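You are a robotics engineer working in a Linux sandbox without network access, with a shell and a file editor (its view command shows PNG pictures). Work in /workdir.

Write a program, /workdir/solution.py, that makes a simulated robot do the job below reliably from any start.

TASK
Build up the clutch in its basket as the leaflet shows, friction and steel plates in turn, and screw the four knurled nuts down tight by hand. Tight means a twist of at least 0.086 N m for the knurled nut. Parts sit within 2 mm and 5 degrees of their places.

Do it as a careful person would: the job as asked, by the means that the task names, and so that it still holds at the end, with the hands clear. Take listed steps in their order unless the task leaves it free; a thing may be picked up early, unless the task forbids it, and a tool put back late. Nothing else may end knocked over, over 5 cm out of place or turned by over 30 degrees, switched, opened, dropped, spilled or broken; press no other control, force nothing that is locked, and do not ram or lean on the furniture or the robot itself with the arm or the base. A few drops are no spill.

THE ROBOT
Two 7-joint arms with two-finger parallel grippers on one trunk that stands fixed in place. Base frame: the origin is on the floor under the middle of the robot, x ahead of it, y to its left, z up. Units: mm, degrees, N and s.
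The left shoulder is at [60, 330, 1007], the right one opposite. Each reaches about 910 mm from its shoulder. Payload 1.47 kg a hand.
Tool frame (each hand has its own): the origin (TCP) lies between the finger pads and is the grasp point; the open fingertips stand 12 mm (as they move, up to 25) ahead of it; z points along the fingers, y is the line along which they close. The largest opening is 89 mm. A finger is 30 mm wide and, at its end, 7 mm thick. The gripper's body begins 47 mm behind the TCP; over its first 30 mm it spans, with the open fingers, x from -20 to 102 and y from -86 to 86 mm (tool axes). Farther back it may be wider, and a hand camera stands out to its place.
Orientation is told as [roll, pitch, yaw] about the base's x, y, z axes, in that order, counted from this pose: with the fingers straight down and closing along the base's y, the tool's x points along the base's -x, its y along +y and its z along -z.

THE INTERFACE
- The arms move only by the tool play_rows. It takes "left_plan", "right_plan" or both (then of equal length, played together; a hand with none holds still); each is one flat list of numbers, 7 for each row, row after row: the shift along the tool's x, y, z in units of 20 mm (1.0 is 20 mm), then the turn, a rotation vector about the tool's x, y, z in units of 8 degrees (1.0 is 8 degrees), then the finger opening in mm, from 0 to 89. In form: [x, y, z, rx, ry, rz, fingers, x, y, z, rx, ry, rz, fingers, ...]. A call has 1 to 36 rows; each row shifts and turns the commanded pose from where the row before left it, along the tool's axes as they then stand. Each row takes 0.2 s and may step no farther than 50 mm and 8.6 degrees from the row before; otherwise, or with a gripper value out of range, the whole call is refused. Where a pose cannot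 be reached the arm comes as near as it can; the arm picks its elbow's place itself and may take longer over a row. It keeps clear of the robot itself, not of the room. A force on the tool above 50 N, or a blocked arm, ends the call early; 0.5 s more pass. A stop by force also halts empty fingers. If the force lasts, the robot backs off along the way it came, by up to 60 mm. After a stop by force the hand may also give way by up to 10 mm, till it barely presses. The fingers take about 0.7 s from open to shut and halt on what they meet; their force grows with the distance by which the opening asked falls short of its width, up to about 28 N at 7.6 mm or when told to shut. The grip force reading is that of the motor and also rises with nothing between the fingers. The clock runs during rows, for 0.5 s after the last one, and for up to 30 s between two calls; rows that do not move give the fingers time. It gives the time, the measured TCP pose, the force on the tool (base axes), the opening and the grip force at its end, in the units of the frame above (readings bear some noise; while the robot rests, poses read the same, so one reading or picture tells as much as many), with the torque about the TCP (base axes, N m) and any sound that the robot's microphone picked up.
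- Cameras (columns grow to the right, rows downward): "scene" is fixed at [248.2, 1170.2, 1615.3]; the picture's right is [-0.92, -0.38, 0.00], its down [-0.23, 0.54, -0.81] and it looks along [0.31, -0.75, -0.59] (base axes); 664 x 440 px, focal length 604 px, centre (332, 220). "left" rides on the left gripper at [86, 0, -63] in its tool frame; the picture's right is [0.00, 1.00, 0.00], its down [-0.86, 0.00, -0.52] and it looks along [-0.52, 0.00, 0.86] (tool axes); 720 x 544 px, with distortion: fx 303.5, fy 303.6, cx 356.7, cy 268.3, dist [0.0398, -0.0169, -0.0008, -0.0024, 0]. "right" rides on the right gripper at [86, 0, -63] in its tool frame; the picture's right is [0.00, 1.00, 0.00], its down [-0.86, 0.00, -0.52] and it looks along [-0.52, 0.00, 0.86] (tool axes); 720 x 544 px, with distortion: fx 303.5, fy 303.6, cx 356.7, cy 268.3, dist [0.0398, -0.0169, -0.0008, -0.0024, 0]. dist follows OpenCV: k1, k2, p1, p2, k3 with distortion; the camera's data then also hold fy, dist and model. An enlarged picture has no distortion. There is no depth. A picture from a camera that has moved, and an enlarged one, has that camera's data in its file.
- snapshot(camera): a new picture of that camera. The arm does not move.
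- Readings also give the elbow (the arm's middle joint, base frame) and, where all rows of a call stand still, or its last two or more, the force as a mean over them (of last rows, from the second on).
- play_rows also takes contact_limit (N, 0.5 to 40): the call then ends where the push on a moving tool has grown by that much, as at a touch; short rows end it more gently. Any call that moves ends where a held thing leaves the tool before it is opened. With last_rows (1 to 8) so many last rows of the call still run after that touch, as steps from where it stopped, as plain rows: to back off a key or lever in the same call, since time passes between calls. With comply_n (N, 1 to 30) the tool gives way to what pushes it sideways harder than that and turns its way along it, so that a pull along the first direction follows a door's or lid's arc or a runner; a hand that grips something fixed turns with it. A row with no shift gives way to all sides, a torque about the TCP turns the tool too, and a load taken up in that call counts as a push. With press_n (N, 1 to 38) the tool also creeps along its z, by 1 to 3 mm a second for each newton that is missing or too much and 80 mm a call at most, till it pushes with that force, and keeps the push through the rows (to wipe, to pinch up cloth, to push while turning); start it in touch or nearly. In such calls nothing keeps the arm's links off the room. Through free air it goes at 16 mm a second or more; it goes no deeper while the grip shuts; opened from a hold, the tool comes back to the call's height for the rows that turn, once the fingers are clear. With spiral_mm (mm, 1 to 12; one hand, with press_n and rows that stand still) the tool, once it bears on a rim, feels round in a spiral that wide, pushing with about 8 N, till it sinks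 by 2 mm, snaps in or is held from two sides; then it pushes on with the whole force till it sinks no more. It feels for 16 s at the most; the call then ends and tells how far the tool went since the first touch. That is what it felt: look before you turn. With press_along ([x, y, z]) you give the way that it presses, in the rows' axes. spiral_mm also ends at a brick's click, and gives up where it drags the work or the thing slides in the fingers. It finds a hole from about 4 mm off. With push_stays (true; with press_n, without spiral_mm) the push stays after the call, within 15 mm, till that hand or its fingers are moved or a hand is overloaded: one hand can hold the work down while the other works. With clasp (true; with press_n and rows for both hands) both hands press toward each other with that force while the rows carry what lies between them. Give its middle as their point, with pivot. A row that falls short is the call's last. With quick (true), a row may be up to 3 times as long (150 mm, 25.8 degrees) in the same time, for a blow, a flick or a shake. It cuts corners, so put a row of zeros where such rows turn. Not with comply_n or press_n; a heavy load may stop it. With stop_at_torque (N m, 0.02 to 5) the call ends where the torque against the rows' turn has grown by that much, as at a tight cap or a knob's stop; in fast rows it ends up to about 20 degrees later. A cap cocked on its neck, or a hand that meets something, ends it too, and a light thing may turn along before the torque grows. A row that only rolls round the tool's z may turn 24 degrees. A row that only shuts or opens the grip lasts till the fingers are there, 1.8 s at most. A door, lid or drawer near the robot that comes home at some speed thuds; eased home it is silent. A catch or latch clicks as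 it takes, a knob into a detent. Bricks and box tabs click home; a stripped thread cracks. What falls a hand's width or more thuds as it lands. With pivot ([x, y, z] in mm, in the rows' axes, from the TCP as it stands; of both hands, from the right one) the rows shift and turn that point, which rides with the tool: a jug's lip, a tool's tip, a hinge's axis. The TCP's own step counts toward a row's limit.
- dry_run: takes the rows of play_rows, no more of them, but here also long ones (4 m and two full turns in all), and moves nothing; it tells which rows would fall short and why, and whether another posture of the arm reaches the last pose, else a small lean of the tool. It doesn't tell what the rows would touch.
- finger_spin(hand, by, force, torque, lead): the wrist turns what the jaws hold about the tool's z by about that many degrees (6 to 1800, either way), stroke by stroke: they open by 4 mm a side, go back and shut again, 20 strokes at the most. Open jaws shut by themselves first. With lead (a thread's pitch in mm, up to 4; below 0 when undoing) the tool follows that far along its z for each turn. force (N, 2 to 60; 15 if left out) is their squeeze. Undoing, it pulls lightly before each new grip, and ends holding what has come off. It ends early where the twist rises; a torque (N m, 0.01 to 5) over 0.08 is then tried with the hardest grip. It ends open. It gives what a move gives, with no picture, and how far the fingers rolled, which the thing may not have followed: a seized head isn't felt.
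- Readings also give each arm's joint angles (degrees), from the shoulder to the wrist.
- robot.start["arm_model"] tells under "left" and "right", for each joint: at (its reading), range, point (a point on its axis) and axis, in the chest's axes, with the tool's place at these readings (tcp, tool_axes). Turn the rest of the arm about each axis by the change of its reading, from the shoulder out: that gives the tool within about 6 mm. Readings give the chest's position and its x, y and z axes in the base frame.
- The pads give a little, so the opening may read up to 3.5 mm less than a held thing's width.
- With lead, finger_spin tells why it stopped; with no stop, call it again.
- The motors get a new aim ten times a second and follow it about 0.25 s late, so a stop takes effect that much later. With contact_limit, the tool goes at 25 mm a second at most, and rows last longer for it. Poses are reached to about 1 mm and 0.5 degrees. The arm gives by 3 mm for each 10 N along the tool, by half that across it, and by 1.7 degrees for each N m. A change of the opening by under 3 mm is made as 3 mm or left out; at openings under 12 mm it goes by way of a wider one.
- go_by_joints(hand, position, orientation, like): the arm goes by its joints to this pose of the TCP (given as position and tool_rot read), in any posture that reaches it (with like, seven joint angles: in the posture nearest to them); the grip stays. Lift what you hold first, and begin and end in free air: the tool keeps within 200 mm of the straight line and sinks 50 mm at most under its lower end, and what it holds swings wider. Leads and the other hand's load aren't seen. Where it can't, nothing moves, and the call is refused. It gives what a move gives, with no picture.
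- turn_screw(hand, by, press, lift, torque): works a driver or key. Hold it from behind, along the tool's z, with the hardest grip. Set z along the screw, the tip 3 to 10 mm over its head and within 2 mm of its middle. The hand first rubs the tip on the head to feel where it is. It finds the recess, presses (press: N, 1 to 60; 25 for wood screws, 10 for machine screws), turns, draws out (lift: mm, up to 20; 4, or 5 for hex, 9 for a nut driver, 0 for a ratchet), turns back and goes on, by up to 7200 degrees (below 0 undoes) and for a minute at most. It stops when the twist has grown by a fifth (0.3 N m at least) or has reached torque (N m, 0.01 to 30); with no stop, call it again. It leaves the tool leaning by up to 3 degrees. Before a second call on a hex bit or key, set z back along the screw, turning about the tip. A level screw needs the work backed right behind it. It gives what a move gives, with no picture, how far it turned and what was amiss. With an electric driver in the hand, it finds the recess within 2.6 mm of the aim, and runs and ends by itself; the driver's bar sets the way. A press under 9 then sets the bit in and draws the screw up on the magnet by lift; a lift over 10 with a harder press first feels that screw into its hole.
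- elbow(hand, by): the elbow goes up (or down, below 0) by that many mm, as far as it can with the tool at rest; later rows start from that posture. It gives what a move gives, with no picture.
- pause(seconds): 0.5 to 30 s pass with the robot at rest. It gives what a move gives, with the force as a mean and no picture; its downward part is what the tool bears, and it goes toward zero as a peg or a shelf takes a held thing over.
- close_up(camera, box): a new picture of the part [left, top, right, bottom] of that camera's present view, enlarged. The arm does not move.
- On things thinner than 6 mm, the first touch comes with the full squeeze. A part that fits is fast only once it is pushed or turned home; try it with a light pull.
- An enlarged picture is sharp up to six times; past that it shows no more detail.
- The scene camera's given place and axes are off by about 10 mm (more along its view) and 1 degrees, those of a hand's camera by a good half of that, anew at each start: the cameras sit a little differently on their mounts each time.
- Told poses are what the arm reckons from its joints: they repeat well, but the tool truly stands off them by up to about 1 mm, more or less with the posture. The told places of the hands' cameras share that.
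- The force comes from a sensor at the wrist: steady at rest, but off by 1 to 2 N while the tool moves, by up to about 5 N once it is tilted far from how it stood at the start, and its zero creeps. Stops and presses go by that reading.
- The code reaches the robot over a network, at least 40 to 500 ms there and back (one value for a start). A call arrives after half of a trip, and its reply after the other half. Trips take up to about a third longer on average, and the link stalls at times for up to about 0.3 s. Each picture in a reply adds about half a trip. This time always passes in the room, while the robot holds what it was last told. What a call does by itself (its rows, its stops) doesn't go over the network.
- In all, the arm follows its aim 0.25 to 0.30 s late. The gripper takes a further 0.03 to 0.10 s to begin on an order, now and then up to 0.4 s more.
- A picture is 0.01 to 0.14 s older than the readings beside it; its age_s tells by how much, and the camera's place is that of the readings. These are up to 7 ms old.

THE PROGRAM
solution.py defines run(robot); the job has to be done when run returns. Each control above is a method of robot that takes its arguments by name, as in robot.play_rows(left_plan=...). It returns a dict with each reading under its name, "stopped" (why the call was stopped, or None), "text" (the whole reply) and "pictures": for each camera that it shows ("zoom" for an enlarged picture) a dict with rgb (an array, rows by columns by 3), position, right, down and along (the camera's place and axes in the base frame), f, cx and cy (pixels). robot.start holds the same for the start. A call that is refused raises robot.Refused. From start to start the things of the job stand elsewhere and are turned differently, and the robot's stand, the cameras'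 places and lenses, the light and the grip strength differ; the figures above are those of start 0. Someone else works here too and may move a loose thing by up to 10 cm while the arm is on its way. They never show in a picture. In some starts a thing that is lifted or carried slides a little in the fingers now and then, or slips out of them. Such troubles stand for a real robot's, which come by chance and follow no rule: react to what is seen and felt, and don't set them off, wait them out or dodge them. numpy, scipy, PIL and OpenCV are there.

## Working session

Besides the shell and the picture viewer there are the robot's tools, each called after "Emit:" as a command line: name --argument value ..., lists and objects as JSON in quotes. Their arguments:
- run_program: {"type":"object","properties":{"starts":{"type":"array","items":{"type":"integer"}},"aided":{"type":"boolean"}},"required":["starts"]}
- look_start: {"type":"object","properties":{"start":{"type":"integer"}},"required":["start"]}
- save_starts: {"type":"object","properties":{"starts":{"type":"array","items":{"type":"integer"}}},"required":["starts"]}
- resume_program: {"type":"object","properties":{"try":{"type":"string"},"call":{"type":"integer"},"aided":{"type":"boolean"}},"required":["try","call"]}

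Start 0 reads:
clock: 0.0
left_position: [431.6, 166.7, 1021.9]
left_tool_rot: [0.1, -0.1, 0.0]
left_force: [0.0, 0.0, 0.0]
left_moment: [0.0, 0.0, 0.0]
left_gripper_width: 88.7
left_grip_force: 0.0
left_joint angles: [71.4, -19.4, -41.6, 122.1, -13.5, 73.0, -144.6]
left_elbow: [74.1, 398.1, 1296.1]
right_position: [374.1, -116.6, 1100.1]
right_tool_rot: [0.0, 0.0, -0.1]
right_force: [0.0, 0.0, 0.0]
right_moment: [0.0, 0.0, 0.0]
right_gripper_width: 88.7
right_grip_force: 0.0
right_joint angles: [54.8, -19.7, -16.6, 113.9, -5.5, 85.1, -140.4]
right_elbow: [42.9, -380.1, 1300.2]
chest position: [0.1, 0.0, 1007.1]
chest axes: [[1.0, -0.0004, 0.0], [0.0004, 1.0, 0.0], [0.0, 0.0, 1.0]]
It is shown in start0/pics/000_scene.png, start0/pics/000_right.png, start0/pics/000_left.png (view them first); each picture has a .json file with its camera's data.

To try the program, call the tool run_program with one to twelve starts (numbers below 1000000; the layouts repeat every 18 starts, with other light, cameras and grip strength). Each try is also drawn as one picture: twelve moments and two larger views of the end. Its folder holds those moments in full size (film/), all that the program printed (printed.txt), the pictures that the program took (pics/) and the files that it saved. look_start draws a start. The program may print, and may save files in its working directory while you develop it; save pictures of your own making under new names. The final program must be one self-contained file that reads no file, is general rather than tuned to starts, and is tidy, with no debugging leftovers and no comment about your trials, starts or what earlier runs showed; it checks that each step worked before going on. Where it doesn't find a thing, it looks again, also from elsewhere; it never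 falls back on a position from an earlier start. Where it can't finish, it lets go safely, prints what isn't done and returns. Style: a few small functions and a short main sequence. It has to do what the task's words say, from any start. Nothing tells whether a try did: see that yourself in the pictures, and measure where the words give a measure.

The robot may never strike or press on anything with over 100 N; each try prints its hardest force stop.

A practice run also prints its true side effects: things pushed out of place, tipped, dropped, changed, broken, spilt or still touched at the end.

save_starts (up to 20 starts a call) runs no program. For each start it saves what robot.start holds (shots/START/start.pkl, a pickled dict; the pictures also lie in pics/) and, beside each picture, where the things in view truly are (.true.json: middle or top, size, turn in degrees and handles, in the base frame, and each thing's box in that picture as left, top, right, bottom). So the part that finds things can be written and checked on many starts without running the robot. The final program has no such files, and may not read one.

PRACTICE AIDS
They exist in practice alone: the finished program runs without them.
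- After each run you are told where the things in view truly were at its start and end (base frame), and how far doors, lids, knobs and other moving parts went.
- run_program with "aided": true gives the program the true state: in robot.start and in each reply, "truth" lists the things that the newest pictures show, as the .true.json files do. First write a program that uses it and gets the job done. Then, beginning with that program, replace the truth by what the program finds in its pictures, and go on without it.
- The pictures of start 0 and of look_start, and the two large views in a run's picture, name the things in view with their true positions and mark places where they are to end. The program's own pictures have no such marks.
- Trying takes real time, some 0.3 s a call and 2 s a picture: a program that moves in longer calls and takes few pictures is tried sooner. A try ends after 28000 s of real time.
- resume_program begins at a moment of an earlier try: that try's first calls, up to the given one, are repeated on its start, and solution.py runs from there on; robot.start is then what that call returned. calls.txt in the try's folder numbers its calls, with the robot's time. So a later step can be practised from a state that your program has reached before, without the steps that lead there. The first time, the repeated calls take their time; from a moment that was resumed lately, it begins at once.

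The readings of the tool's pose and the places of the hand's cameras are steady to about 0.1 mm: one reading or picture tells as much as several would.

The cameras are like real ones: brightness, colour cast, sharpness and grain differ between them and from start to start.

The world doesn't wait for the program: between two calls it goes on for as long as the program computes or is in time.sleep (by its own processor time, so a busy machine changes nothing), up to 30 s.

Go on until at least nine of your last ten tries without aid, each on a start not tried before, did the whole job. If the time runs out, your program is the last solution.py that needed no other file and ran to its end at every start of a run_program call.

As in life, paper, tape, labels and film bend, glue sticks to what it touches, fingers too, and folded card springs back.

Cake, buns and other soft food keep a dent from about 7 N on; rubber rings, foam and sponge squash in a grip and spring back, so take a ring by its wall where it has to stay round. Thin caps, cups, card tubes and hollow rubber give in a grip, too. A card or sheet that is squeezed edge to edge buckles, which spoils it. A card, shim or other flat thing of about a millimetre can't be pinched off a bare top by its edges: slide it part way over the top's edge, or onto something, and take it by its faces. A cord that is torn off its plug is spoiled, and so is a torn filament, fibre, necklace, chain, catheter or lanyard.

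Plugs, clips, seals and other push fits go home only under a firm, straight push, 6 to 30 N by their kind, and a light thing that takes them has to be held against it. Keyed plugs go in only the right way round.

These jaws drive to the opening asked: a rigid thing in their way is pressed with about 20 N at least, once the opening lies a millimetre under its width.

```bash
cd /workdir; ls -laR . | head -50; cat start0/pics/*.json; nproc; free -g; python3 -V; pip list 2>/dev/null
```

```text
.:
total 16
drwxr-xr-x  4 agent agent 4096 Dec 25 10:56 .
drwxr-xr-x 22 root  root  4096 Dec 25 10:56 ..
drwxr-xr-x  2 agent agent 4096 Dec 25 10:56 pics
drwxr-xr-x  3 agent agent 4096 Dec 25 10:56 start0

./pics:
total 8
drwxr-xr-x 2 agent agent 4096 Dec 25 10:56 .
drwxr-xr-x 4 agent agent 4096 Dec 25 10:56 ..

./start0:
total 12
drwxr-xr-x 3 agent agent 4096 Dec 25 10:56 .
drwxr-xr-x 4 agent agent 4096 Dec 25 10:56 ..
drwxr-xr-x 2 agent agent 4096 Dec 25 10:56 pics

./start0/pics:
total 1464
drwxr-xr-x 2 agent agent   4096 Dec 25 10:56 .
drwxr-xr-x 3 agent agent   4096 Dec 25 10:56 ..
-rw-r--r-- 1 agent agent    271 Jan  1  1970 000_left.json
-rw-r--r-- 1 agent agent 466545 Jan  1  1970 000_left.png
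-rw-r--r-- 1 agent agent    276 Jan  1  1970 000_right.json
-rw-r--r-- 1 agent agent 533993 Jan  1  1970 000_right.png
-rw-r--r-- 1 agent agent    197 Jan  1  1970 000_scene.json
-rw-r--r-- 1 agent agent 472593 Jan  1  1970 000_scene.png
{"position": [345.5, 166.5, 1084.9], "right": [-0.0, 1.0, 0.0011], "down": [0.8551, -0.0006, 0.5185], "along": [0.5185, 0.0011, -0.8551], "f": 303.5, "cx": 356.7, "cy": 268.3, "fy": 303.6, "dist": [0.0398, -0.0169, -0.0008, -0.0024, 0], "model": "radial", "age_s": 0.014}{"position": [287.0, -116.6, 1163.2], "right": [0.0006, 1.0, -0.0006], "down": [0.8561, -0.0002, 0.5168], "along": [0.5168, -0.0009, -0.8561], "f": 303.5, "cx": 356.7, "cy": 268.3, "fy": 303.6, "dist": [0.0398, -0.0169, -0.0008, -0.0024, 0], "model": "radial", "age_s": 0.028}{"position": [248.2, 1170.2, 1615.3], "right": [-0.9233, -0.3842, 0.0], "down": [-0.226, 0.5432, -0.8086], "along": [0.3106, -0.7465, -0.5884], "f": 604.4, "cx": 332.0, "cy": 220.0, "age_s": 0.018}2
               total        used        free      shared  buff/cache   available
Mem:               3           0           3           0           0           3
Swap:              0           0           0
Python 3.13.15
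```

View /workdir/start0/pics/000_scene.png

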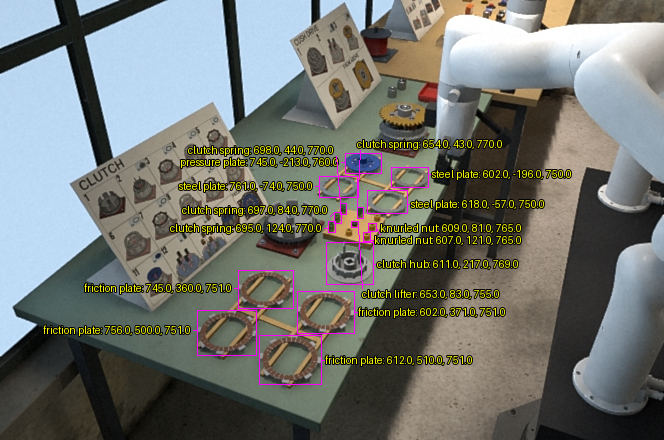

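View /workdir/start0/pics/000_right.png

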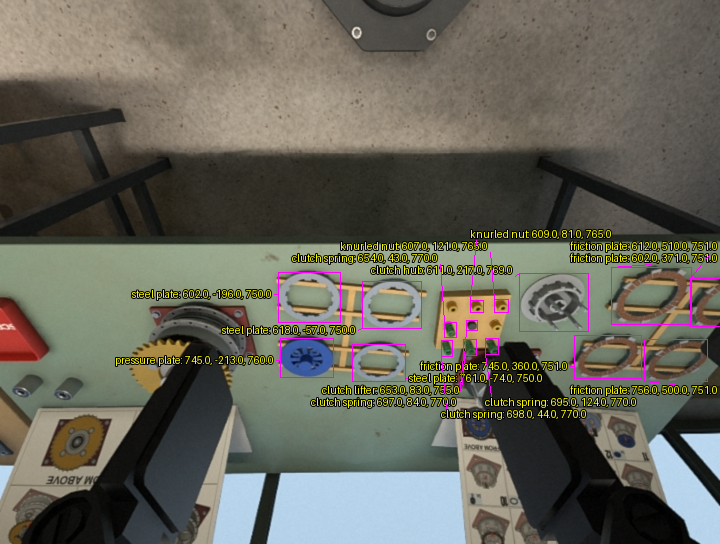

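View /workdir/start0/pics/000_left.png

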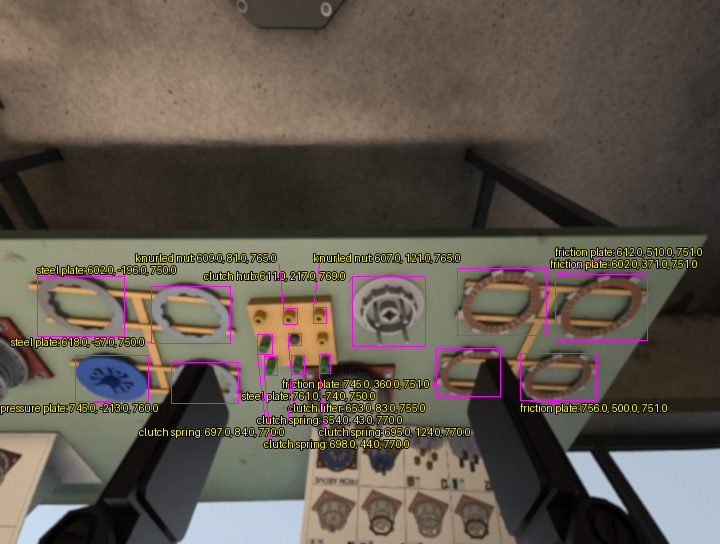

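Emit:
save_starts --starts '[0,1,2,3,4,5,6,7,8,9,10,11,12,13,14,15,16,17]'

```text
shots/0: start.pkl, pics/000_scene.true.json, pics/000_right.true.json, pics/000_left.true.json
shots/1: start.pkl, pics/000_scene.true.json, pics/000_right.true.json, pics/000_left.true.json
shots/2: start.pkl, pics/000_scene.true.json, pics/000_right.true.json, pics/000_left.true.json
shots/3: start.pkl, pics/000_scene.true.json, pics/000_right.true.json, pics/000_left.true.json
shots/4: start.pkl, pics/000_scene.true.json, pics/000_right.true.json, pics/000_left.true.json
shots/5: start.pkl, pics/000_scene.true.json, pics/000_right.true.json, pics/000_left.true.json
shots/6: start.pkl, pics/000_scene.true.json, pics/000_right.true.json, pics/000_left.true.json
shots/7: start.pkl, pics/000_scene.true.json, pics/000_right.true.json, pics/000_left.true.json
shots/8: start.pkl, pics/000_scene.true.json, pics/000_right.true.json, pics/000_left.true.json
shots/9: start.pkl, pics/000_scene.true.json, pics/000_right.true.json, pics/000_left.true.json
shots/10: start.pkl, pics/000_scene.true.json, pics/000_right.true.json, pics/000_left.true.json
shots/11: start.pkl, pics/000_scene.true.json, pics/000_right.true.json, pics/000_left.true.json
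shots/12: start.pkl, pics/000_scene.true.json, pics/000_right.true.json, pics/000_left.true.json
shots/13: start.pkl, pics/000_scene.true.json, pics/000_right.true.json, pics/000_left.true.json
shots/14: start.pkl, pics/000_scene.true.json, pics/000_right.true.json, pics/000_left.true.json
shots/15: start.pkl, pics/000_scene.true.json, pics/000_right.true.json, pics/000_left.true.json
shots/16: start.pkl, pics/000_scene.true.json, pics/000_right.true.json, pics/000_left.true.json
shots/17: start.pkl, pics/000_scene.true.json, pics/000_right.true.json, pics/000_left.true.json
```

Emit:
look_start --start 1

```text
clock: 0.0
left_position: [367.3, 136.2, 1106.9]
left_tool_rot: [0.0, 0.0, 0.0]
left_force: [0.0, 0.0, 0.0]
left_moment: [0.0, 0.0, 0.0]
left_gripper_width: 88.8
left_grip_force: 0.1
left_joint angles: [60.7, -23.8, -21.9, 115.3, -8.7, 87.1, -139.1]
left_elbow: [41.3, 404.2, 1294.9]
right_position: [416.9, -200.9, 1081.0]
right_tool_rot: [0.0, -0.1, 0.0]
right_force: [0.0, 0.0, 0.0]
right_moment: [0.0, 0.0, 0.0]
right_gripper_width: 88.8
right_grip_force: 0.1
right_joint angles: [80.5, -31.0, -45.7, 116.6, -21.7, 86.4, -139.4]
right_elbow: [76.8, -454.0, 1276.9]
chest position: [-0.1, -0.1, 1006.8]
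chest axes: [[1.0, -0.0004, 0.0], [0.0004, 1.0, 0.0], [0.0, 0.0, 1.0]]
pictures: runs/002_start1/pics/000_scene.png, runs/002_start1/pics/000_right.png, runs/002_start1/pics/000_left.png
```

```bash
cd /workdir; ls shots/0 shots/0/pics; cat shots/0/pics/000_scene.true.json; echo; python3 -c "
import pickle
s=pickle.load(open('shots/0/start.pkl','rb'))
for k,v in s.items():
    if k=='pictures':
        for c,p in v.items(): print(c,{a:(b.shape if hasattr(b,'shape') else b) for a,b in p.items()})
    else: print(k,':',v)
"; python3 -c "import numpy,scipy,cv2,PIL;print(numpy.__version__,scipy.__version__,cv2.__version__,PIL.__version__)"; python3 -c "import matplotlib"; which gcc
```

```text
shots/0:
pics
start.pkl

shots/0/pics:
000_left.json
000_left.png
000_left.true.json
000_right.json
000_right.png
000_right.true.json
000_scene.json
000_scene.png
000_scene.true.json
{"time_s": 0.0, "things": [{"name": "clutch hub", "centre": [611.0, 217.0, 769.0], "size": [103.0, 103.0, 58.0], "yaw": -83.0, "tilt": 0, "foot_top_z": [740.0, 798.0], "box": [326, 242, 373, 284]}, {"name": "friction plate", "centre": [602.0, 371.0, 751.0], "size": [115.0, 115.0, 3.0], "yaw": -72.0, "tilt": 0, "foot_top_z": [749.0, 752.0], "box": [297, 291, 354, 333]}, {"name": "steel plate", "centre": [618.0, -57.0, 750.0], "size": [102.0, 102.0, 2.0], "yaw": -90.0, "tilt": 0, "foot_top_z": [749.0, 751.0], "box": [367, 190, 407, 213]}, {"name": "friction plate", "centre": [612.0, 510.0, 751.0], "size": [115.0, 115.0, 3.0], "yaw": -72.0, "tilt": 0, "foot_top_z": [749.0, 752.0], "box": [259, 335, 321, 384]}, {"name": "steel plate", "centre": [602.0, -196.0, 750.0], "size": [102.0, 102.0, 2.0], "yaw": -76.0, "tilt": 0, "foot_top_z": [749.0, 751.0], "box": [391, 167, 428, 187]}, {"name": "friction plate", "centre":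 [745.0, 360.0, 751.0], "size": [115.0, 115.0, 3.0], "yaw": -72.0, "tilt": 0, "foot_top_z": [749.0, 752.0], "box": [238, 270, 293, 308]}, {"name": "steel plate", "centre": [761.0, -74.0, 750.0], "size": [102.0, 102.0, 2.0], "yaw": -62.0, "tilt": 0, "foot_top_z": [749.0, 751.0], "box": [319, 176, 357, 197]}, {"name": "friction plate", "centre": [756.0, 500.0, 751.0], "size": [115.0, 115.0, 3.0], "yaw": -72.0, "tilt": 0, "foot_top_z": [749.0, 752.0], "box": [197, 310, 256, 355]}, {"name": "pressure plate", "centre": [745.0, -213.0, 760.0], "size": [102.0, 102.0, 22.0], "yaw": -87.0, "tilt": 0, "foot_top_z": [749.0, 771.0], "box": [345, 153, 381, 173]}, {"name": "clutch lifter", "centre": [653.0, 83.0, 755.0], "size": [16.0, 16.0, 25.0], "yaw": -88.0, "tilt": 0, "foot_top_z": [742.0, 767.0], "box": [351, 221, 358, 227]}, {"name": "clutch spring", "centre": [654.0, 43.0, 770.0], "size": [15.0, 15.0, 24.0], "yaw": -88.0, "tilt": 0, "foot_top_z": [758.0, 782.0], "box": [357, 207, 363, 218]}, {"name": "clutch spring", "centre": [695.0, 124.0, 770.0], "size": [15.0, 15.0, 24.0], "yaw": -88.0, "tilt": 0, "foot_top_z": [758.0, 782.0], "box": [328, 221, 335, 232]}, {"name": "clutch spring", "centre": [697.0, 84.0, 770.0], "size": [15.0, 15.0, 24.0], "yaw": -88.0, "tilt": 0, "foot_top_z": [758.0, 782.0], "box": [334, 212, 341, 223]}, {"name": "clutch spring", "centre": [698.0, 44.0, 770.0], "size": [15.0, 15.0, 24.0], "yaw": -88.0, "tilt": 0, "foot_top_z": [758.0, 782.0], "box": [340, 203, 346, 214]}, {"name": "knurled nut", "centre": [607.0, 121.0, 765.0], "size": [17.0, 17.0, 14.0], "yaw": -178.0, "tilt": 0, "foot_top_z": [758.0, 772.0], "box": [363, 232, 370, 241]}, {"name": "knurled nut", "centre": [609.0, 81.0, 765.0], "size": [17.0, 17.0, 14.0], "yaw": -178.0, "tilt": 0, "foot_top_z":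 [758.0, 772.0], "box": [368, 223, 376, 231]}]}
stopped : None
text : clock: 0.0
left_position: [431.6, 166.7, 1021.9]
left_tool_rot: [0.1, -0.1, 0.0]
left_force: [0.0, 0.0, 0.0]
left_moment: [0.0, 0.0, 0.0]
left_gripper_width: 88.7
left_grip_force: 0.0
left_joint angles: [71.4, -19.4, -41.6, 122.1, -13.5, 73.0, -144.6]
left_elbow: [74.1, 398.1, 1296.1]
right_position: [374.1, -116.6, 1100.1]
right_tool_rot: [0.0, 0.0, -0.1]
right_force: [0.0, 0.0, 0.0]
right_moment: [0.0, 0.0, 0.0]
right_gripper_width: 88.7
right_grip_force: 0.0
right_joint angles: [54.8, -19.7, -16.6, 113.9, -5.5, 85.1, -140.4]
right_elbow: [42.9, -380.1, 1300.2]
chest position: [0.1, 0.0, 1007.1]
chest axes: [[1.0, -0.0004, 0.0], [0.0004, 1.0, 0.0], [0.0, 0.0, 1.0]]
clock : 0.0
left_position : [431.6, 166.7, 1021.9]
left_tool_rot : [0.1, -0.1, 0.0]
left_force : [0.0, 0.0, 0.0]
left_moment : [0.0, 0.0, 0.0]
left_gripper_width : 88.7
left_grip_force : 0.0
left_joint angles : [71.4, -19.4, -41.6, 122.1, -13.5, 73.0, -144.6]
left_elbow : [74.1, 398.1, 1296.1]
right_position : [374.1, -116.6, 1100.1]
right_tool_rot : [0.0, 0.0, -0.1]
right_force : [0.0, 0.0, 0.0]
right_moment : [0.0, 0.0, 0.0]
right_gripper_width : 88.7
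right_grip_force : 0.0
right_joint angles : [54.8, -19.7, -16.6, 113.9, -5.5, 85.1, -140.4]
right_elbow : [42.9, -380.1, 1300.2]
chest position : [0.1, 0.0, 1007.1]
chest axes : [[1.0, -0.0004, 0.0], [0.0004, 1.0, 0.0], [0.0, 0.0, 1.0]]
scene {'position': (3,), 'right': (3,), 'down': (3,), 'along': (3,), 'f': 604.4, 'cx': 332.0, 'cy': 220.0, 'age_s': 0.018, 'rgb': (440, 664, 3)}
right {'position': (3,), 'right': (3,), 'down': (3,), 'along': (3,), 'f': 303.5, 'cx': 356.7, 'cy': 268.3, 'fy': 303.6, 'dist': (5,), 'model': 'radial', 'age_s': 0.028, 'rgb': (544, 720, 3)}
left {'position': (3,), 'right': (3,), 'down': (3,), 'along': (3,), 'f': 303.5, 'cx': 356.7, 'cy': 268.3, 'fy': 303.6, 'dist': (5,), 'model': 'radial', 'age_s': 0.014, 'rgb': (544, 720, 3)}
arm_model : {'left': {'at': [71.39, -19.44, -41.64, 122.13, -13.46, 73.04, -144.61], 'range': [[-175.0, 175.0], [-116.0, 118.0], [-175.0, 175.0], [-3.0, 181.0], [-175.0, 175.0], [-95.0, 178.0], [-175.0, 175.0]], 'point': [[60.0, 330.0, 0.0], [60.0, 330.0, 0.0], [28.9, 422.4, 276.3], [73.7, 398.5, 289.4], [369.2, 210.7, 261.8], [369.2, 210.7, 261.8], [431.3, 166.8, 164.9]], 'axis': [[0.0, 0.0, -1.0], [0.9477, 0.3192, 0.0], [0.1062, -0.3153, -0.943], [0.5083, 0.8323, -0.2211], [-0.7802, 0.5538, 0.291], [0.5792, 0.8152, 0.0017], [-0.0016, -0.0009, 1.0]], 'slides': [False, False, False, False, False, False, False], 'tcp': [431.6, 166.9, 15.1], 'tool_axes': [[-1.0, 0.0001, -0.0016], [0.0001, 1.0, 0.0009], [0.0016, 0.0009, -1.0]]}, 'right': {'at': [54.8, -19.65, -16.63, 113.87, -5.54, 85.1, -140.39], 'range': [[-175.0, 175.0], [-116.0, 118.0], [-175.0, 175.0], [-3.0, 181.0], [-175.0, 175.0], [-95.0, 178.0], [-175.0, 175.0]], 'point': [[60.0, -330.0, 0.0], [60.0, -330.0, 0.0], [3.2, -410.5, 275.9], [42.8, -380.5, 292.9], [315.7,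 -164.6, 340.1], [315.7, -164.6, 340.1], [374.2, -116.3, 243.0]], 'axis': [[0.0, 0.0, 1.0], [-0.8171, 0.5765, 0.0], [-0.1939, -0.2748, 0.9417], [-0.6276, 0.7726, 0.0962], [0.768, 0.6346, -0.0864], [-0.637, 0.7709, 0.0001], [-0.0008, -0.0005, -1.0]], 'slides': [False, False, False, False, False, False, False], 'tcp': [374.1, -116.4, 93.2], 'tool_axes': [[-1.0, 0.0007, 0.0008], [0.0007, 1.0, -0.0005], [-0.0008, -0.0005, -1.0]]}}
2.3.5 1.16.1 4.12.0 12.3.0Traceback (most recent call last):
  File "<string>", line 1, in <module>
    import matplotlib
ModuleNotFoundError: No module named 'matplotlib'
which: no gcc in (/usr/local/sbin:/usr/local/bin:/usr/sbin:/usr/bin:/sbin:/bin)
```

View /workdir/runs/002_start1/pics/000_scene.png

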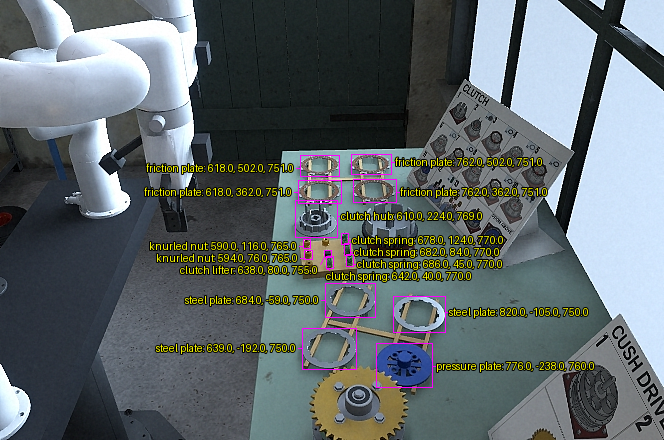

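```bash
cd /workdir; mkdir -p dev; cat > dev/mont.py <<'E'
import pickle, numpy as np, cv2, json
for cam in ['scene','left']:
  for part in range(2):
    ims=[]
    for i in range(part*9,part*9+9):
        s=pickle.load(open(f'shots/{i}/start.pkl','rb'))
        im=s['pictures'][cam]['rgb'][:,:,::-1].copy()
        cv2.putText(im,str(i),(10,30),0,1,(0,0,255),2)
        ims.append(im)
    cv2.imwrite(f'dev/m_{cam}{part}.png',np.vstack([np.hstack(ims[r*3:r*3+3]) for r in range(3)]))
for i in range(18):
    s=pickle.load(open(f'shots/{i}/start.pkl','rb'))
    th={}
    for c in ['scene','left','right']:
        for t in json.load(open(f'shots/{i}/pics/000_{c}.true.json'))['things']:
            th[(t['name'],tuple(t['centre']))]=t
    print(i, s['left_position'],s['right_position'], s['pictures']['scene']['position'], s['chest position'])
    names=sorted(set(k[0] for k in th))
    for n in names:
        print('   ',n,[(*map(int,k[1]),int(t['yaw'])) for k,t in th.items() if k[0]==n])
E
python3 dev/mont.py
```

```text
0 [431.6, 166.7, 1021.9] [374.1, -116.6, 1100.1] [ 248.2 1170.2 1615.3] [0.1, 0.0, 1007.1]
    clutch hub [(611, 217, 769, -83)]
    clutch lifter [(653, 83, 755, -88)]
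    clutch spring [(654, 43, 770, -88), (695, 124, 770, -88), (697, 84, 770, -88), (698, 44, 770, -88)]
    friction plate [(602, 371, 751, -72), (612, 510, 751, -72), (745, 360, 751, -72), (756, 500, 751, -72)]
    knurled nut [(607, 121, 765, -178), (609, 81, 765, -178)]
    pressure plate [(745, -213, 760, -87)]
    steel plate [(618, -57, 750, -90), (602, -196, 750, -76), (761, -74, 750, -62)]
1 [367.3, 136.2, 1106.9] [416.9, -200.9, 1081.0] [ 644.  -990.4 1601.1] [-0.1, -0.1, 1006.8]
    clutch hub [(610, 224, 769, -74)]
    clutch lifter [(638, 80, 755, -85)]
    clutch spring [(642, 40, 770, -85), (678, 124, 770, -85), (682, 84, 770, -85), (686, 45, 770, -85)]
    friction plate [(618, 362, 751, -68), (618, 502, 751, -68), (762, 362, 751, -68), (762, 502, 751, -68)]
    knurled nut [(590, 116, 765, -175), (594, 76, 765, -175)]
    pressure plate [(776, -238, 760, -99)]
    steel plate [(684, -59, 750, -102), (639, -192, 750, -88), (820, -105, 750, -74)]
2 [428.9, 172.6, 1064.4] [419.6, -195.4, 1065.7] [ 280.2  780.5 1536.3] [-0.0, -0.0, 1007.0]
    clutch hub [(608, 218, 769, -72)]
    clutch lifter [(607, 71, 755, -90)]
    clutch spring [(607, 31, 770, -90), (651, 111, 770, -90), (651, 71, 770, -90), (651, 31, 770, -90)]
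    friction plate [(618, 362, 751, -68), (618, 502, 751, -68), (762, 362, 751, -68), (762, 502, 751, -68)]
    knurled nut [(563, 111, 765, -180), (563, 71, 765, -180)]
    pressure plate [(775, -218, 760, -85)]
    steel plate [(644, -65, 750, -88), (632, -205, 750, -74), (788, -78, 750, -60)]
3 [424.1, 184.8, 1007.7] [351.5, -173.3, 1101.7] [ 328.9 -451.8 1575.8] [-0.1, 0.1, 1007.2]
    clutch hub [(604, 207, 769, -68)]
    clutch lifter [(652, 65, 755, -87)]
    clutch spring [(654, 25, 770, -87), (694, 107, 770, -87), (696, 67, 770, -87), (698, 27, 770, -87)]
    friction plate [(612, 371, 751, -66), (609, 511, 751, -66), (756, 374, 751, -66), (753, 514, 751, -66)]
    knurled nut [(606, 103, 765, -177), (608, 63, 765, -177)]
    pressure plate [(776, -237, 760, -89)]
    steel plate [(656, -76, 750, -92), (634, -215, 750, -78), (798, -99, 750, -64)]
4 [426.3, 181.5, 1074.4] [411.7, -211.6, 1078.4] [ 390.2  889.8 1493.1] [0.1, -0.2, 1006.9]
    clutch hub [(619, 212, 769, -75)]
    clutch lifter [(599, 77, 755, -88)]
    clutch spring [(600, 37, 770, -88), (642, 118, 770, -88), (643, 78, 770, -88), (644, 38, 770, -88)]
    friction plate [(667, 366, 751, -64), (659, 505, 751, -64), (811, 374, 751, -64), (803, 514, 751, -64)]
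    knurled nut [(554, 115, 765, -178), (555, 75, 765, -178)]
    pressure plate [(741, -212, 760, -77)]
    steel plate [(590, -80, 750, -80), (597, -219, 750, -66), (734, -73, 750, -52)]
5 [416.6, 202.7, 1075.6] [419.6, -194.8, 1032.2] [ 465.9 -517.9 1571.6] [-0.0, -0.0, 1007.0]
    clutch hub [(615, 223, 769, -70)]
    clutch lifter [(617, 70, 755, -95)]
    clutch spring [(614, 30, 770, -95), (665, 106, 770, -95), (661, 66, 770, -95), (658, 26, 770, -95)]
    friction plate [(618, 362, 751, -68), (618, 502, 751, -68), (762, 362, 751, -68), (762, 502, 751, -68)]
    knurled nut [(577, 114, 765, 175), (574, 74, 765, 175)]
    pressure plate [(779, -227, 760, -80)]
    steel plate [(635, -87, 750, -83), (635, -227, 750, -69), (779, -87, 750, -55)]
6 [423.2, 188.7, 1022.4] [372.8, -120.7, 1089.9] [ 285.   856.2 1940.9] [0.2, -0.1, 1007.1]
    clutch hub [(615, 223, 769, -70)]
    clutch lifter [(615, 88, 755, -90)]
    clutch spring [(615, 48, 770, -90), (659, 128, 770, -90), (659, 88, 770, -90), (659, 48, 770, -90)]
    friction plate [(618, 362, 751, -68), (618, 502, 751, -68), (762, 362, 751, -68), (762, 502, 751, -68)]
    knurled nut [(571, 128, 765, 180), (571, 88, 765, 180)]
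    pressure plate [(756, -196, 760, -83)]
    steel plate [(619, -49, 750, -86), (613, -188, 750, -72), (763, -56, 750, -58)]
7 [422.6, 188.5, 1032.1] [355.7, -161.6, 1092.4] [ 459.4  214.4 1840.3] [0.1, -0.3, 1007.1]
    clutch hub [(615, 223, 769, -70)]
    clutch lifter [(589, 78, 755, -92)]
    clutch spring [(588, 38, 770, -92), (635, 116, 770, -92), (633, 76, 770, -92), (632, 36, 770, -92)]
    friction plate [(618, 362, 751, -67), (618, 502, 751, -67), (762, 362, 751, -67), (762, 502, 751, -67)]
    knurled nut [(547, 119, 765, 178), (545, 79, 765, 178)]
    pressure plate [(772, -201, 760, -81)]
    steel plate [(630, -59, 750, -84), (628, -199, 750, -70), (774, -61, 750, -56)]
8 [360.3, 153.6, 1092.6] [424.5, -186.2, 1048.1] [ 327.4  780.6 1550.8] [0.1, -0.1, 1006.9]
    clutch hub [(607, 218, 769, -72)]
    clutch lifter [(620, 75, 755, -91)]
    clutch spring [(619, 35, 770, -91), (665, 114, 770, -91), (664, 74, 770, -91), (663, 34, 770, -91)]
    friction plate [(618, 362, 751, -68), (618, 502, 751, -68), (762, 362, 751, -68), (762, 502, 751, -68)]
    knurled nut [(577, 116, 765, 179), (576, 76, 765, 179)]
    pressure plate [(769, -239, 760, -98)]
    steel plate [(676, -61, 750, -101), (632, -194, 750, -87), (813, -106, 750, -73)]
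9 [417.3, 200.1, 1020.8] [434.5, -160.2, 1066.3] [ 304.7  869.  1405.4] [0.1, 0.1, 1007.1]
    clutch hub [(615, 223, 769, -70)]
    clutch lifter [(615, 88, 755, -90)]
    clutch spring [(615, 48, 770, -90), (659, 128, 770, -90), (659, 88, 770, -90), (659, 48, 770, -90)]
    friction plate [(611, 368, 751, -70), (617, 508, 751, -70), (755, 362, 751, -70), (761, 502, 751, -70)]
    knurled nut [(571, 128, 765, 180), (571, 88, 765, 180)]
    pressure plate [(749, -224, 760, -92)]
    steel plate [(637, -58, 750, -95), (608, -195, 750, -81), (778, -87, 750, -67)]
10 [420.2, 193.6, 1088.8] [428.0, -176.6, 1008.9] [ 434.3 -561.9 1498.6] [0.1, -0.0, 1007.0]
    clutch hub [(634, 212, 769, -75)]
    clutch lifter [(625, 77, 755, -90)]
    clutch spring [(625, 37, 770, -90), (669, 117, 770, -90), (669, 77, 770, -90), (669, 37, 770, -90)]
    friction plate [(622, 365, 751, -64), (613, 505, 751, -64), (765, 374, 751, -64), (757, 513, 751, -64)]
    knurled nut [(581, 117, 765, 180), (581, 77, 765, 180)]
    pressure plate [(751, -222, 760, -92)]
    steel plate [(639, -55, 750, -95), (610, -192, 750, -81), (780, -85, 750, -67)]
11 [427.9, 175.8, 1004.9] [452.6, -225.4, 1094.0] [ 379.5  884.5 1460.8] [0.2, -0.1, 1007.1]
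    clutch hub [(617, 225, 769, -79)]
    clutch lifter [(634, 75, 755, -91)]
    clutch spring [(634, 35, 770, -91), (679, 114, 770, -91), (678, 74, 770, -91), (678, 34, 770, -91)]
    friction plate [(611, 372, 751, -66), (607, 512, 751, -66), (754, 375, 751, -66), (751, 515, 751, -66)]
    knurled nut [(591, 116, 765, 179), (590, 76, 765, 179)]
    pressure plate [(766, -233, 760, -92)]
    steel plate [(655, -66, 750, -95), (625, -203, 750, -81), (796, -96, 750, -67)]
12 [437.2, 152.2, 1005.0] [415.5, -203.9, 1038.2] [ 270.    28.2 2154.7] [0.1, 0.0, 1007.1]
    clutch hub [(615, 223, 769, -70)]
    clutch lifter [(594, 79, 755, -90)]
    clutch spring [(594, 39, 770, -90), (638, 119, 770, -90), (638, 79, 770, -90), (638, 39, 770, -90)]
    friction plate [(615, 368, 751, -74), (629, 508, 751, -74), (758, 353, 751, -74), (773, 492, 751, -74)]
    knurled nut [(550, 119, 765, -180), (550, 79, 765, -180)]
    pressure plate [(745, -226, 760, -87)]
    steel plate [(619, -69, 750, -90), (602, -208, 750, -76), (762, -87, 750, -62)]
13 [422.9, 189.7, 1046.7] [417.0, -201.9, 1083.0] [ 352.7  911.9 1395.1] [0.1, 0.0, 1007.0]
    clutch hub [(615, 223, 769, -70)]
    clutch lifter [(592, 87, 755, -90)]
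    clutch spring [(592, 47, 770, -90), (637, 127, 770, -90), (636, 87, 770, -90), (636, 47, 770, -90)]
    friction plate [(618, 368, 751, -71), (626, 508, 751, -71), (761, 359, 751, -71), (770, 498, 751, -71)]
    knurled nut [(549, 127, 765, 180), (548, 87, 765, 180)]
    pressure plate [(770, -206, 760, -72)]
    steel plate [(608, -86, 750, -75), (627, -225, 750, -61), (751, -67, 750, -47)]
14 [354.8, 165.3, 1095.9] [420.3, -195.1, 1021.1] [ 385.3 -634.8 1944.4] [0.1, 0.1, 1007.0]
    clutch hub [(631, 213, 769, -77)]
    clutch lifter [(587, 78, 755, -88)]
    clutch spring [(589, 38, 770, -88), (630, 119, 770, -88), (631, 79, 770, -88), (633, 39, 770, -88)]
    friction plate [(624, 365, 751, -66), (620, 505, 751, -66), (768, 369, 751, -66), (764, 509, 751, -66)]
    knurled nut [(542, 116, 765, -178), (543, 76, 765, -178)]
    pressure plate [(764, -202, 760, -72)]
    steel plate [(602, -83, 750, -75), (621, -222, 750, -61), (744, -63, 750, -47)]
15 [363.7, 144.4, 1105.5] [427.4, -177.7, 1071.2] [ 488.3 -540.4 1527.4] [-0.0, 0.1, 1007.0]
    clutch hub [(626, 222, 769, -84)]
    clutch lifter [(609, 80, 755, -93)]
    clutch spring [(607, 40, 770, -93), (655, 118, 770, -93), (653, 78, 770, -93), (651, 38, 770, -93)]
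    friction plate [(624, 368, 751, -69), (628, 508, 751, -69), (768, 364, 751, -69), (772, 504, 751, -69)]
    knurled nut [(567, 122, 765, 177), (565, 82, 765, 177)]
    pressure plate [(763, -215, 760, -88)]
    steel plate [(640, -56, 750, -91), (620, -194, 750, -77), (783, -76, 750, -63)]
16 [423.5, 186.7, 1075.5] [432.0, -167.3, 1026.5] [ 420.4 -406.6 1641.7] [0.0, 0.1, 1007.1]
    clutch hub [(615, 223, 769, -70)]
    clutch lifter [(615, 88, 755, -90)]
    clutch spring [(615, 48, 770, -90), (659, 128, 770, -90), (659, 88, 770, -90), (659, 48, 770, -90)]
    friction plate [(604, 365, 751, -66), (601, 505, 751, -66), (748, 368, 751, -66), (745, 508, 751, -66)]
    knurled nut [(571, 128, 765, 180), (571, 88, 765, 180)]
    pressure plate [(776, -228, 760, -97)]
    steel plate [(679, -52, 750, -100), (639, -186, 750, -86), (817, -94, 750, -72)]
17 [428.5, 175.1, 1012.3] [412.2, -208.9, 1066.8] [ 419.9 -475.3 1638.4] [0.2, 0.0, 1007.1]
    clutch hub [(640, 225, 769, -85)]
    clutch lifter [(612, 78, 755, -89)]
    clutch spring [(613, 38, 770, -89), (655, 119, 770, -89), (656, 79, 770, -89), (657, 39, 770, -89)]
    friction plate [(621, 369, 751, -67), (621, 509, 751, -67), (765, 370, 751, -67), (765, 510, 751, -67)]
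    knurled nut [(567, 118, 765, -179), (568, 78, 765, -179)]
    pressure plate [(735, -213, 760, -80)]
    steel plate [(591, -73, 750, -83), (591, -213, 750, -69), (735, -73, 750, -55)]
```

View /workdir/dev/m_scene0.png

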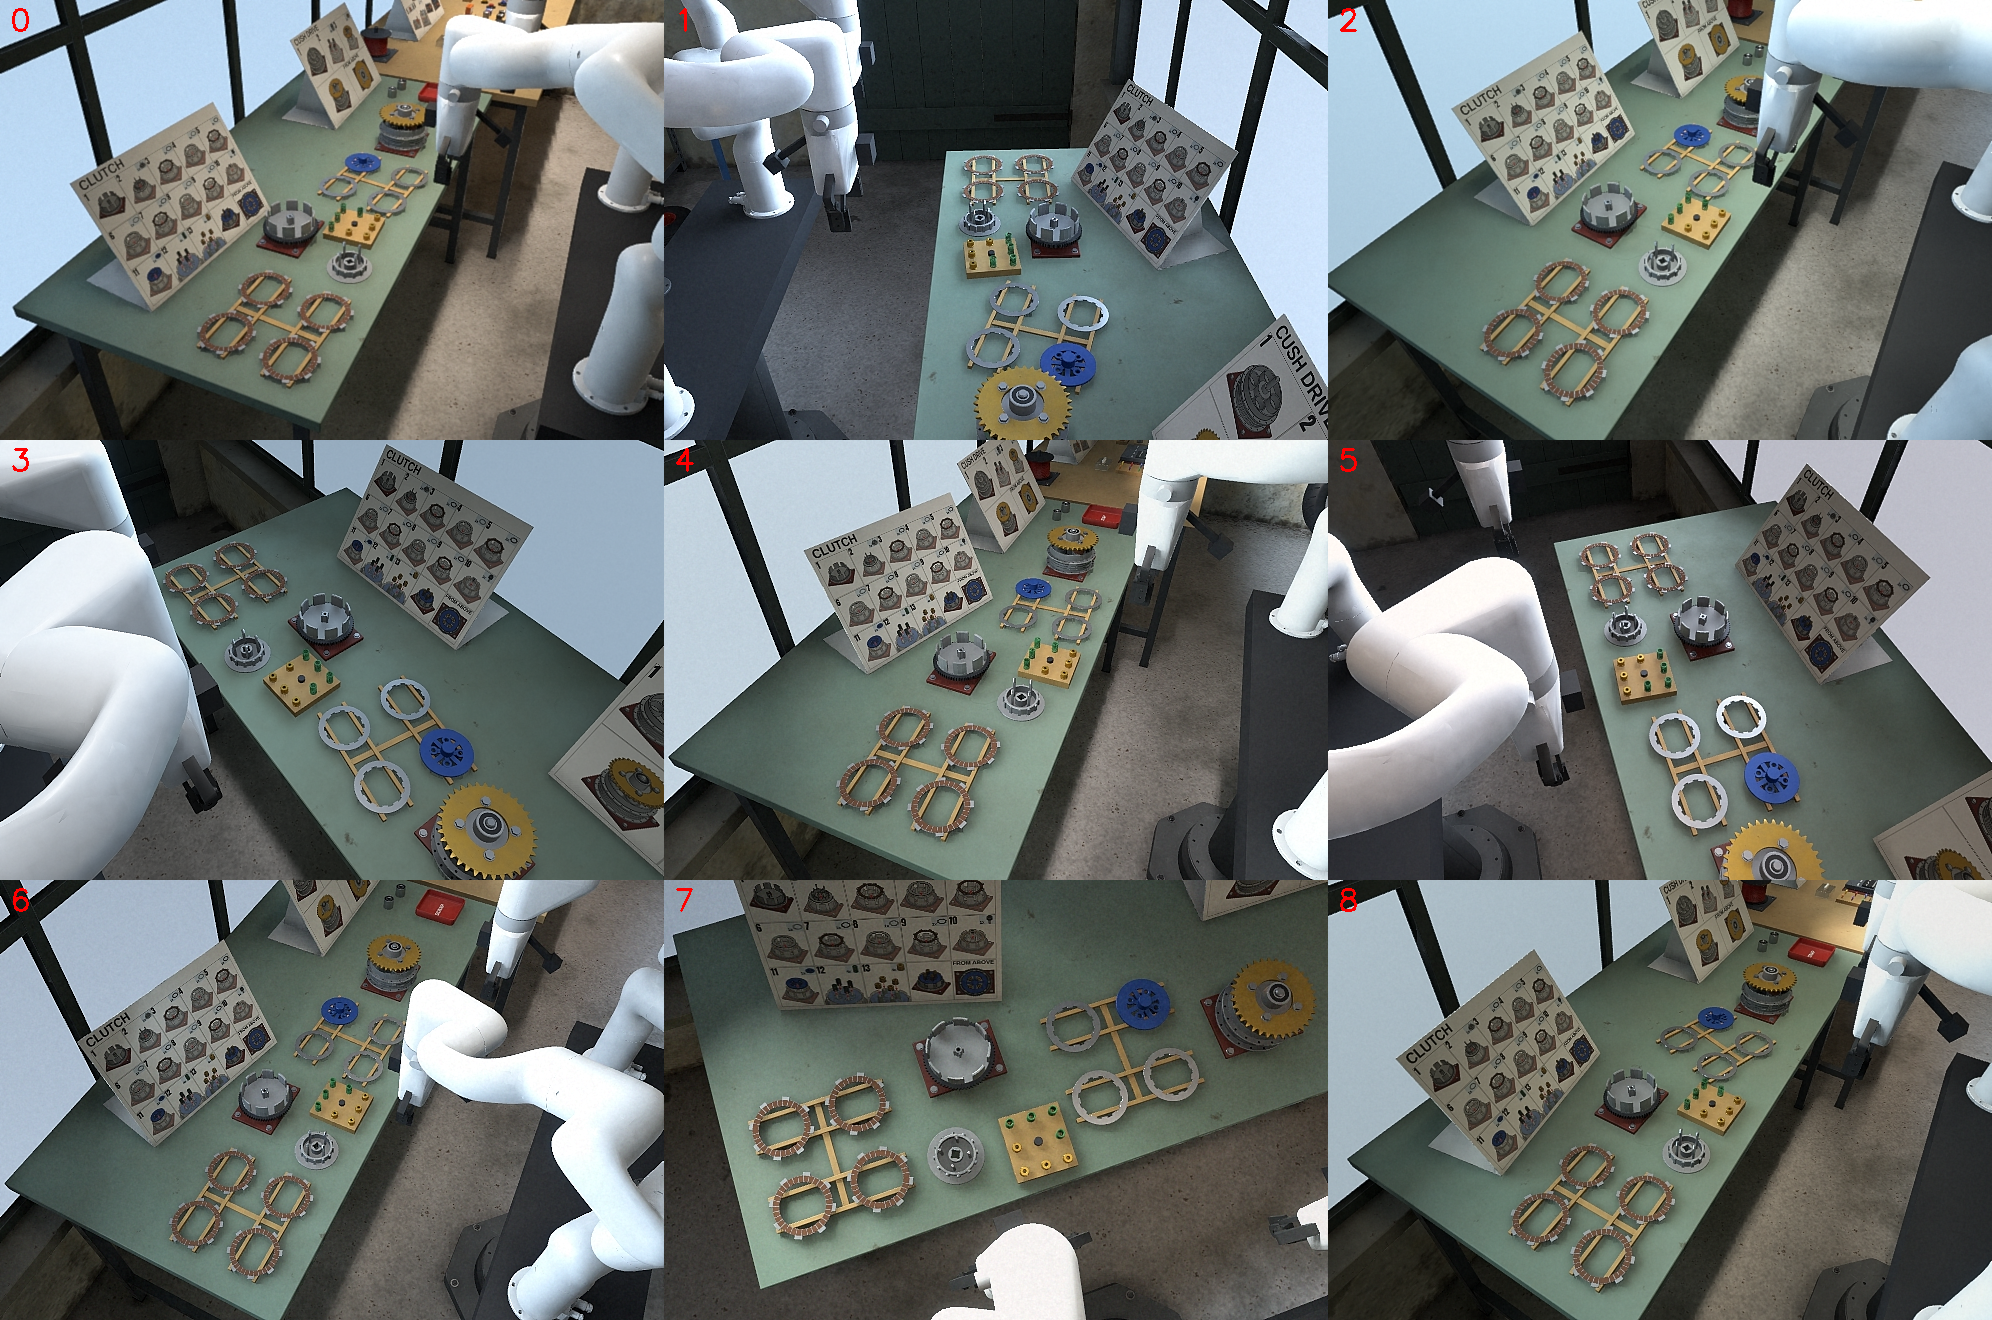

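```bash
cd /workdir; cat > dev/lib0.py <<'E'
import numpy as np, cv2, pickle, json
from scipy.spatial.transform import Rotation as Rot
R0=np.diag([-1.,1,-1])
def rpy(r,p,y): return Rot.from_euler('xyz',[r,p,y],degrees=True).as_matrix()@R0
class Arm:
    def __init__(s,robot,side):
        s.robot=robot; s.side=side; s.r=robot.start; s.grip=89.
    @property
    def p(s): return np.array(s.r[s.side+'_position'],float)
    @property
    def R(s): return rpy(*s.r[s.side+'_tool_rot'])
    def rows(s,p,R,grip,step=40,ang=8,n=None,p0=None,R0_=None):
        p0=s.p if p0 is None else p0; Ra=s.R if R0_ is None else R0_
        rv=Rot.from_matrix(Ra.T@R).as_rotvec(degrees=True)
        d=np.asarray(p,float)-p0
        n=n or int(max(1,np.ceil(np.linalg.norm(d)/step),np.ceil(np.linalg.norm(rv)/ang)))
        out=[]
        for i in range(n):
            Ri=Ra@Rot.from_rotvec(rv*i/n,degrees=True).as_matrix()
            out.append([*(Ri.T@d/n/20),*(rv/n/8),grip])
        return out
    def play(s,rows,**k):
        for i in range(0,len(rows),36):
            s.r=s.robot.play_rows(**{s.side+'_plan':[float(x) for r in rows[i:i+36] for x in r]},**k)
            if s.r['stopped']: print('STOP',s.r['stopped']); break
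        return s.r
    def go(s,p,R=None,grip=None,step=40,ang=8,n=None,**k):
        if grip is not None: s.grip=grip
        return s.play(s.rows(p,s.R if R is None else R,s.grip,step,ang,n),**k)
def save(name,r):
    pickle.dump(r,open(name+'.pkl','wb'))
E
cat dev/lib0.py > solution.py; cat >> solution.py <<'E'
def run(robot):
    L=Arm(robot,'left')
    print(robot.start.get('truth'))
    r=L.go([700,250,1000],rpy(0,-25,0))
    print(r['text']); print(r.keys(), r['pictures'].keys())
    r=robot.snapshot(camera='left'); print(r['text']); save('leaf',r)
    L.go([780,250,950],rpy(0,-25,0),grip=89)
    r=robot.snapshot(camera='left'); save('leaf2',r)
    for box in [[120,60,360,240],[360,60,600,240],[120,200,360,380],[360,200,600,380]]:
        r=robot.close_up(camera='left',box=box); print(r['text'])
    print({k:(v.shape if hasattr(v,'shape') else v) for k,v in r['pictures']['zoom'].items()})
E
```

```text
(no output)
```

Emit:
run_program --starts '[0]' --aided true

```text
start 0: the program ran to its end; ended at 7 s after 8 calls; force stops 0; side effects: none; picture: runs/003_start0/film.png
truly, at the start (base frame, mm): clutch hub middle [611.0, 217.0, 769.0], turned -83.0 degrees; friction plate middle [602.0, 371.0, 751.0], turned -72.0 degrees; steel plate middle [618.0, -57.0, 750.0], turned -90.0 degrees; friction plate middle [612.0, 510.0, 751.0], turned -72.0 degrees; steel plate middle [602.0, -196.0, 750.0], turned -76.0 degrees; friction plate middle [745.0, 360.0, 751.0], turned -72.0 degrees; steel plate middle [761.0, -74.0, 750.0], turned -62.0 degrees; friction plate middle [756.0, 500.0, 751.0], turned -72.0 degrees; pressure plate middle [745.0, -213.0, 760.0], turned -87.0 degrees; clutch lifter middle [653.0, 83.0, 755.0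], turned -88.0 degrees; clutch spring middle [654.0, 43.0, 770.0], turned -88.0 degrees; clutch spring middle [695.0, 124.0, 770.0], turned -88.0 degrees; clutch spring middle [697.0, 84.0, 770.0], turned -88.0 degrees; clutch spring middle [698.0, 44.0, 770.0], turned -88.0 degrees; knurled nut middle [607.0, 121.0, 765.0], turned -178.0 degrees; knurled nut middle [609.0, 81.0, 765.0], turned -178.0 degrees
truly, at the end (base frame, mm): clutch hub middle [611.0, 217.0, 769.0], turned -83.0 degrees; friction plate middle [602.0, 371.0, 751.0], turned -72.0 degrees; steel plate middle [618.0, -57.0, 750.0], turned -90.0 degrees; friction plate middle [612.0, 510.0, 751.0], turned -72.0 degrees; steel plate middle [602.0, -196.0, 750.0], turned -76.0 degrees; friction plate middle [745.0, 360.0, 751.0], turned -72.0 degrees; steel plate middle [761.0, -74.0, 750.0], turned -62.0 degrees; friction plate middle [756.0, 500.0, 751.0], turned -72.0 degrees; pressure plate middle [745.0, -213.0, 760.0], turned -87.0 degrees; clutch lifter middle [653.0, 83.0, 755.0], turned -88.0 degrees; clutch spring middle [654.0, 43.0, 770.0], turned -88.0 degrees; clutch spring middle [695.0, 124.0, 770.0], turned -88.0 degrees; clutch spring middle [697.0, 84.0, 770.0], turned -88.0 degrees; clutch spring middle [698.0, 44.0, 770.0], turned -88.0 degrees; knurled nut middle [607.0, 121.0, 765.0], turned -178.0 degrees; knurled nut middle [609.0, 81.0, 765.0], turned -178.0 degrees
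e': 'clutch lifter', 'centre': [653.0, 83.0, 755.0], 'size': [16.0, 16.0, 25.0], 'yaw': -88.0, 'tilt': 0, 'foot_top_z': [742.0, 767.0]}, {'name': 'clutch spring', 'centre': [654.0, 43.0, 770.0], 'size': [15.0, 15.0, 24.0], 'yaw': -88.0, 'tilt': 0, 'foot_top_z': [758.0, 782.0]}, {'name': 'clutch spring', 'centre': [695.0, 124.0, 770.0], 'size': [15.0, 15.0, 24.0], 'yaw': -88.0, 'tilt': 0, 'foot_top_z': [758.0, 782.0]}, {'name': 'clutch spring', 'centre': [697.0, 84.0, 770.0], 'size': [15.0, 15.0, 24.0], 'yaw': -88.0, 'tilt': 0, 'foot_top_z': [758.0, 782.0]}, {'name': 'clutch spring', 'centre': [698.0, 44.0, 770.0], 'size': [15.0, 15.0, 24.0], 'yaw': -88.0, 'tilt': 0, 'foot_top_z': [758.0, 782.0]}, {'name': 'knurled nut', 'centre': [607.0, 121.0, 765.0], 'size': [17.0, 17.0, 14.0], 'yaw': -178.0, 'tilt': 0, 'foot_top_z': [758.0, 772.0]}, {'name': 'knurled nut', 'centre': [609.0, 81.0, 765.0], 'size': [17.0, 17.0, 14.0], 'yaw': -178.0, 'tilt': 0, 'foot_top_z': [758.0, 772.0]}]
clock: 3.1
left_position: [699.7, 250.2, 1001.5]
left_tool_rot: [0.0, -25.1, 0.1]
left_force: [-0.2, -0.4, 0.3]
left_moment: [0.05, -0.01, 0.02]
left_gripper_width: 88.7
left_grip_force: 0.0
left_joint angles: [27.5, 16.9, -22.0, 100.3, 4.7, 39.1, -175.1]
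left_elbow: [185.9, 286.1, 1272.8]
right_position: [374.1, -116.6, 1100.1]
right_tool_rot: [0.0, 0.0, -0.1]
right_force: [0.1, -0.3, 0.0]
right_moment: [0.05, 0.02, 0.0]
right_gripper_width: 88.7
right_grip_force: 0.0
right_joint angles: [54.8, -19.7, -16.6, 113.9, -5.5, 85.1, -140.4]
right_elbow: [43.2, -381.0, 1299.9]
left joints allow a turn about the tool's z of: [0.0, -360.0]
chest position: [0.1, 0.0, 1007.1]
chest axes: [[1.0, 0.0, 0.0], [0.0, 1.0, 0.0], [0.0, 0.0, 1.0]]
dict_keys(['stopped', 'text', 'clock', 'left_position', 'left_tool_rot', 'left_force', 'left_moment', 'left_gripper_width', 'left_grip_force', 'left_joint angles', 'left_elbow', 'right_position', 'right_tool_rot', 'right_force', 'right_moment', 'right_gripper_width', 'right_grip_force', 'right_joint angles', 'right_elbow', "left joints allow a turn about the tool's z of", 'chest position', 'chest axes', 'truth', 'pictures']) dict_keys([])
taken
3.06 times; it has an f, cx and cy of its own
3.04 times; it has an f, cx and cy of its own
3.05 times; it has an f, cx and cy of its own
3.04 times; it has an f, cx and cy of its own
{'position': (3,), 'right': (3,), 'down': (3,), 'along': (3,), 'f': 922.0, 'cx': -10.1, 'cy': 207.6, 'age_s': 0.014, 'rgb': (546, 720, 3)}
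```

```bash
cd /workdir; ls -R runs/003_start0; cat runs/003_start0/calls.txt
```

```text
runs/003_start0:
calls.txt
film
film.png
leaf.pkl
leaf2.pkl
pics
printed.txt
solution.py

runs/003_start0/film:
00_0s.png
01_0s.png
02_0s.png
03_5s.png
04_5s.png
05_5s.png
06_5s.png
07_5s.png
08_5s.png
09_7s.png
10_7s.png
11_7s.png

runs/003_start0/pics:
000_left.json
000_left.png
000_right.json
000_right.png
000_scene.json
000_scene.png
002_left.json
002_left.png
004_left.json
004_left.png
006_zoom.json
006_zoom.png
007_zoom.json
007_zoom.png
008_zoom.json
008_zoom.png
009_zoom.json
009_zoom.png
1 3.1 s play_rows
2 3.3 s snapshot
3 5.0 s play_rows
4 5.2 s snapshot
5 5.6 s close_up
6 6.0 s close_up
7 6.4 s close_up
8 6.8 s close_up
```

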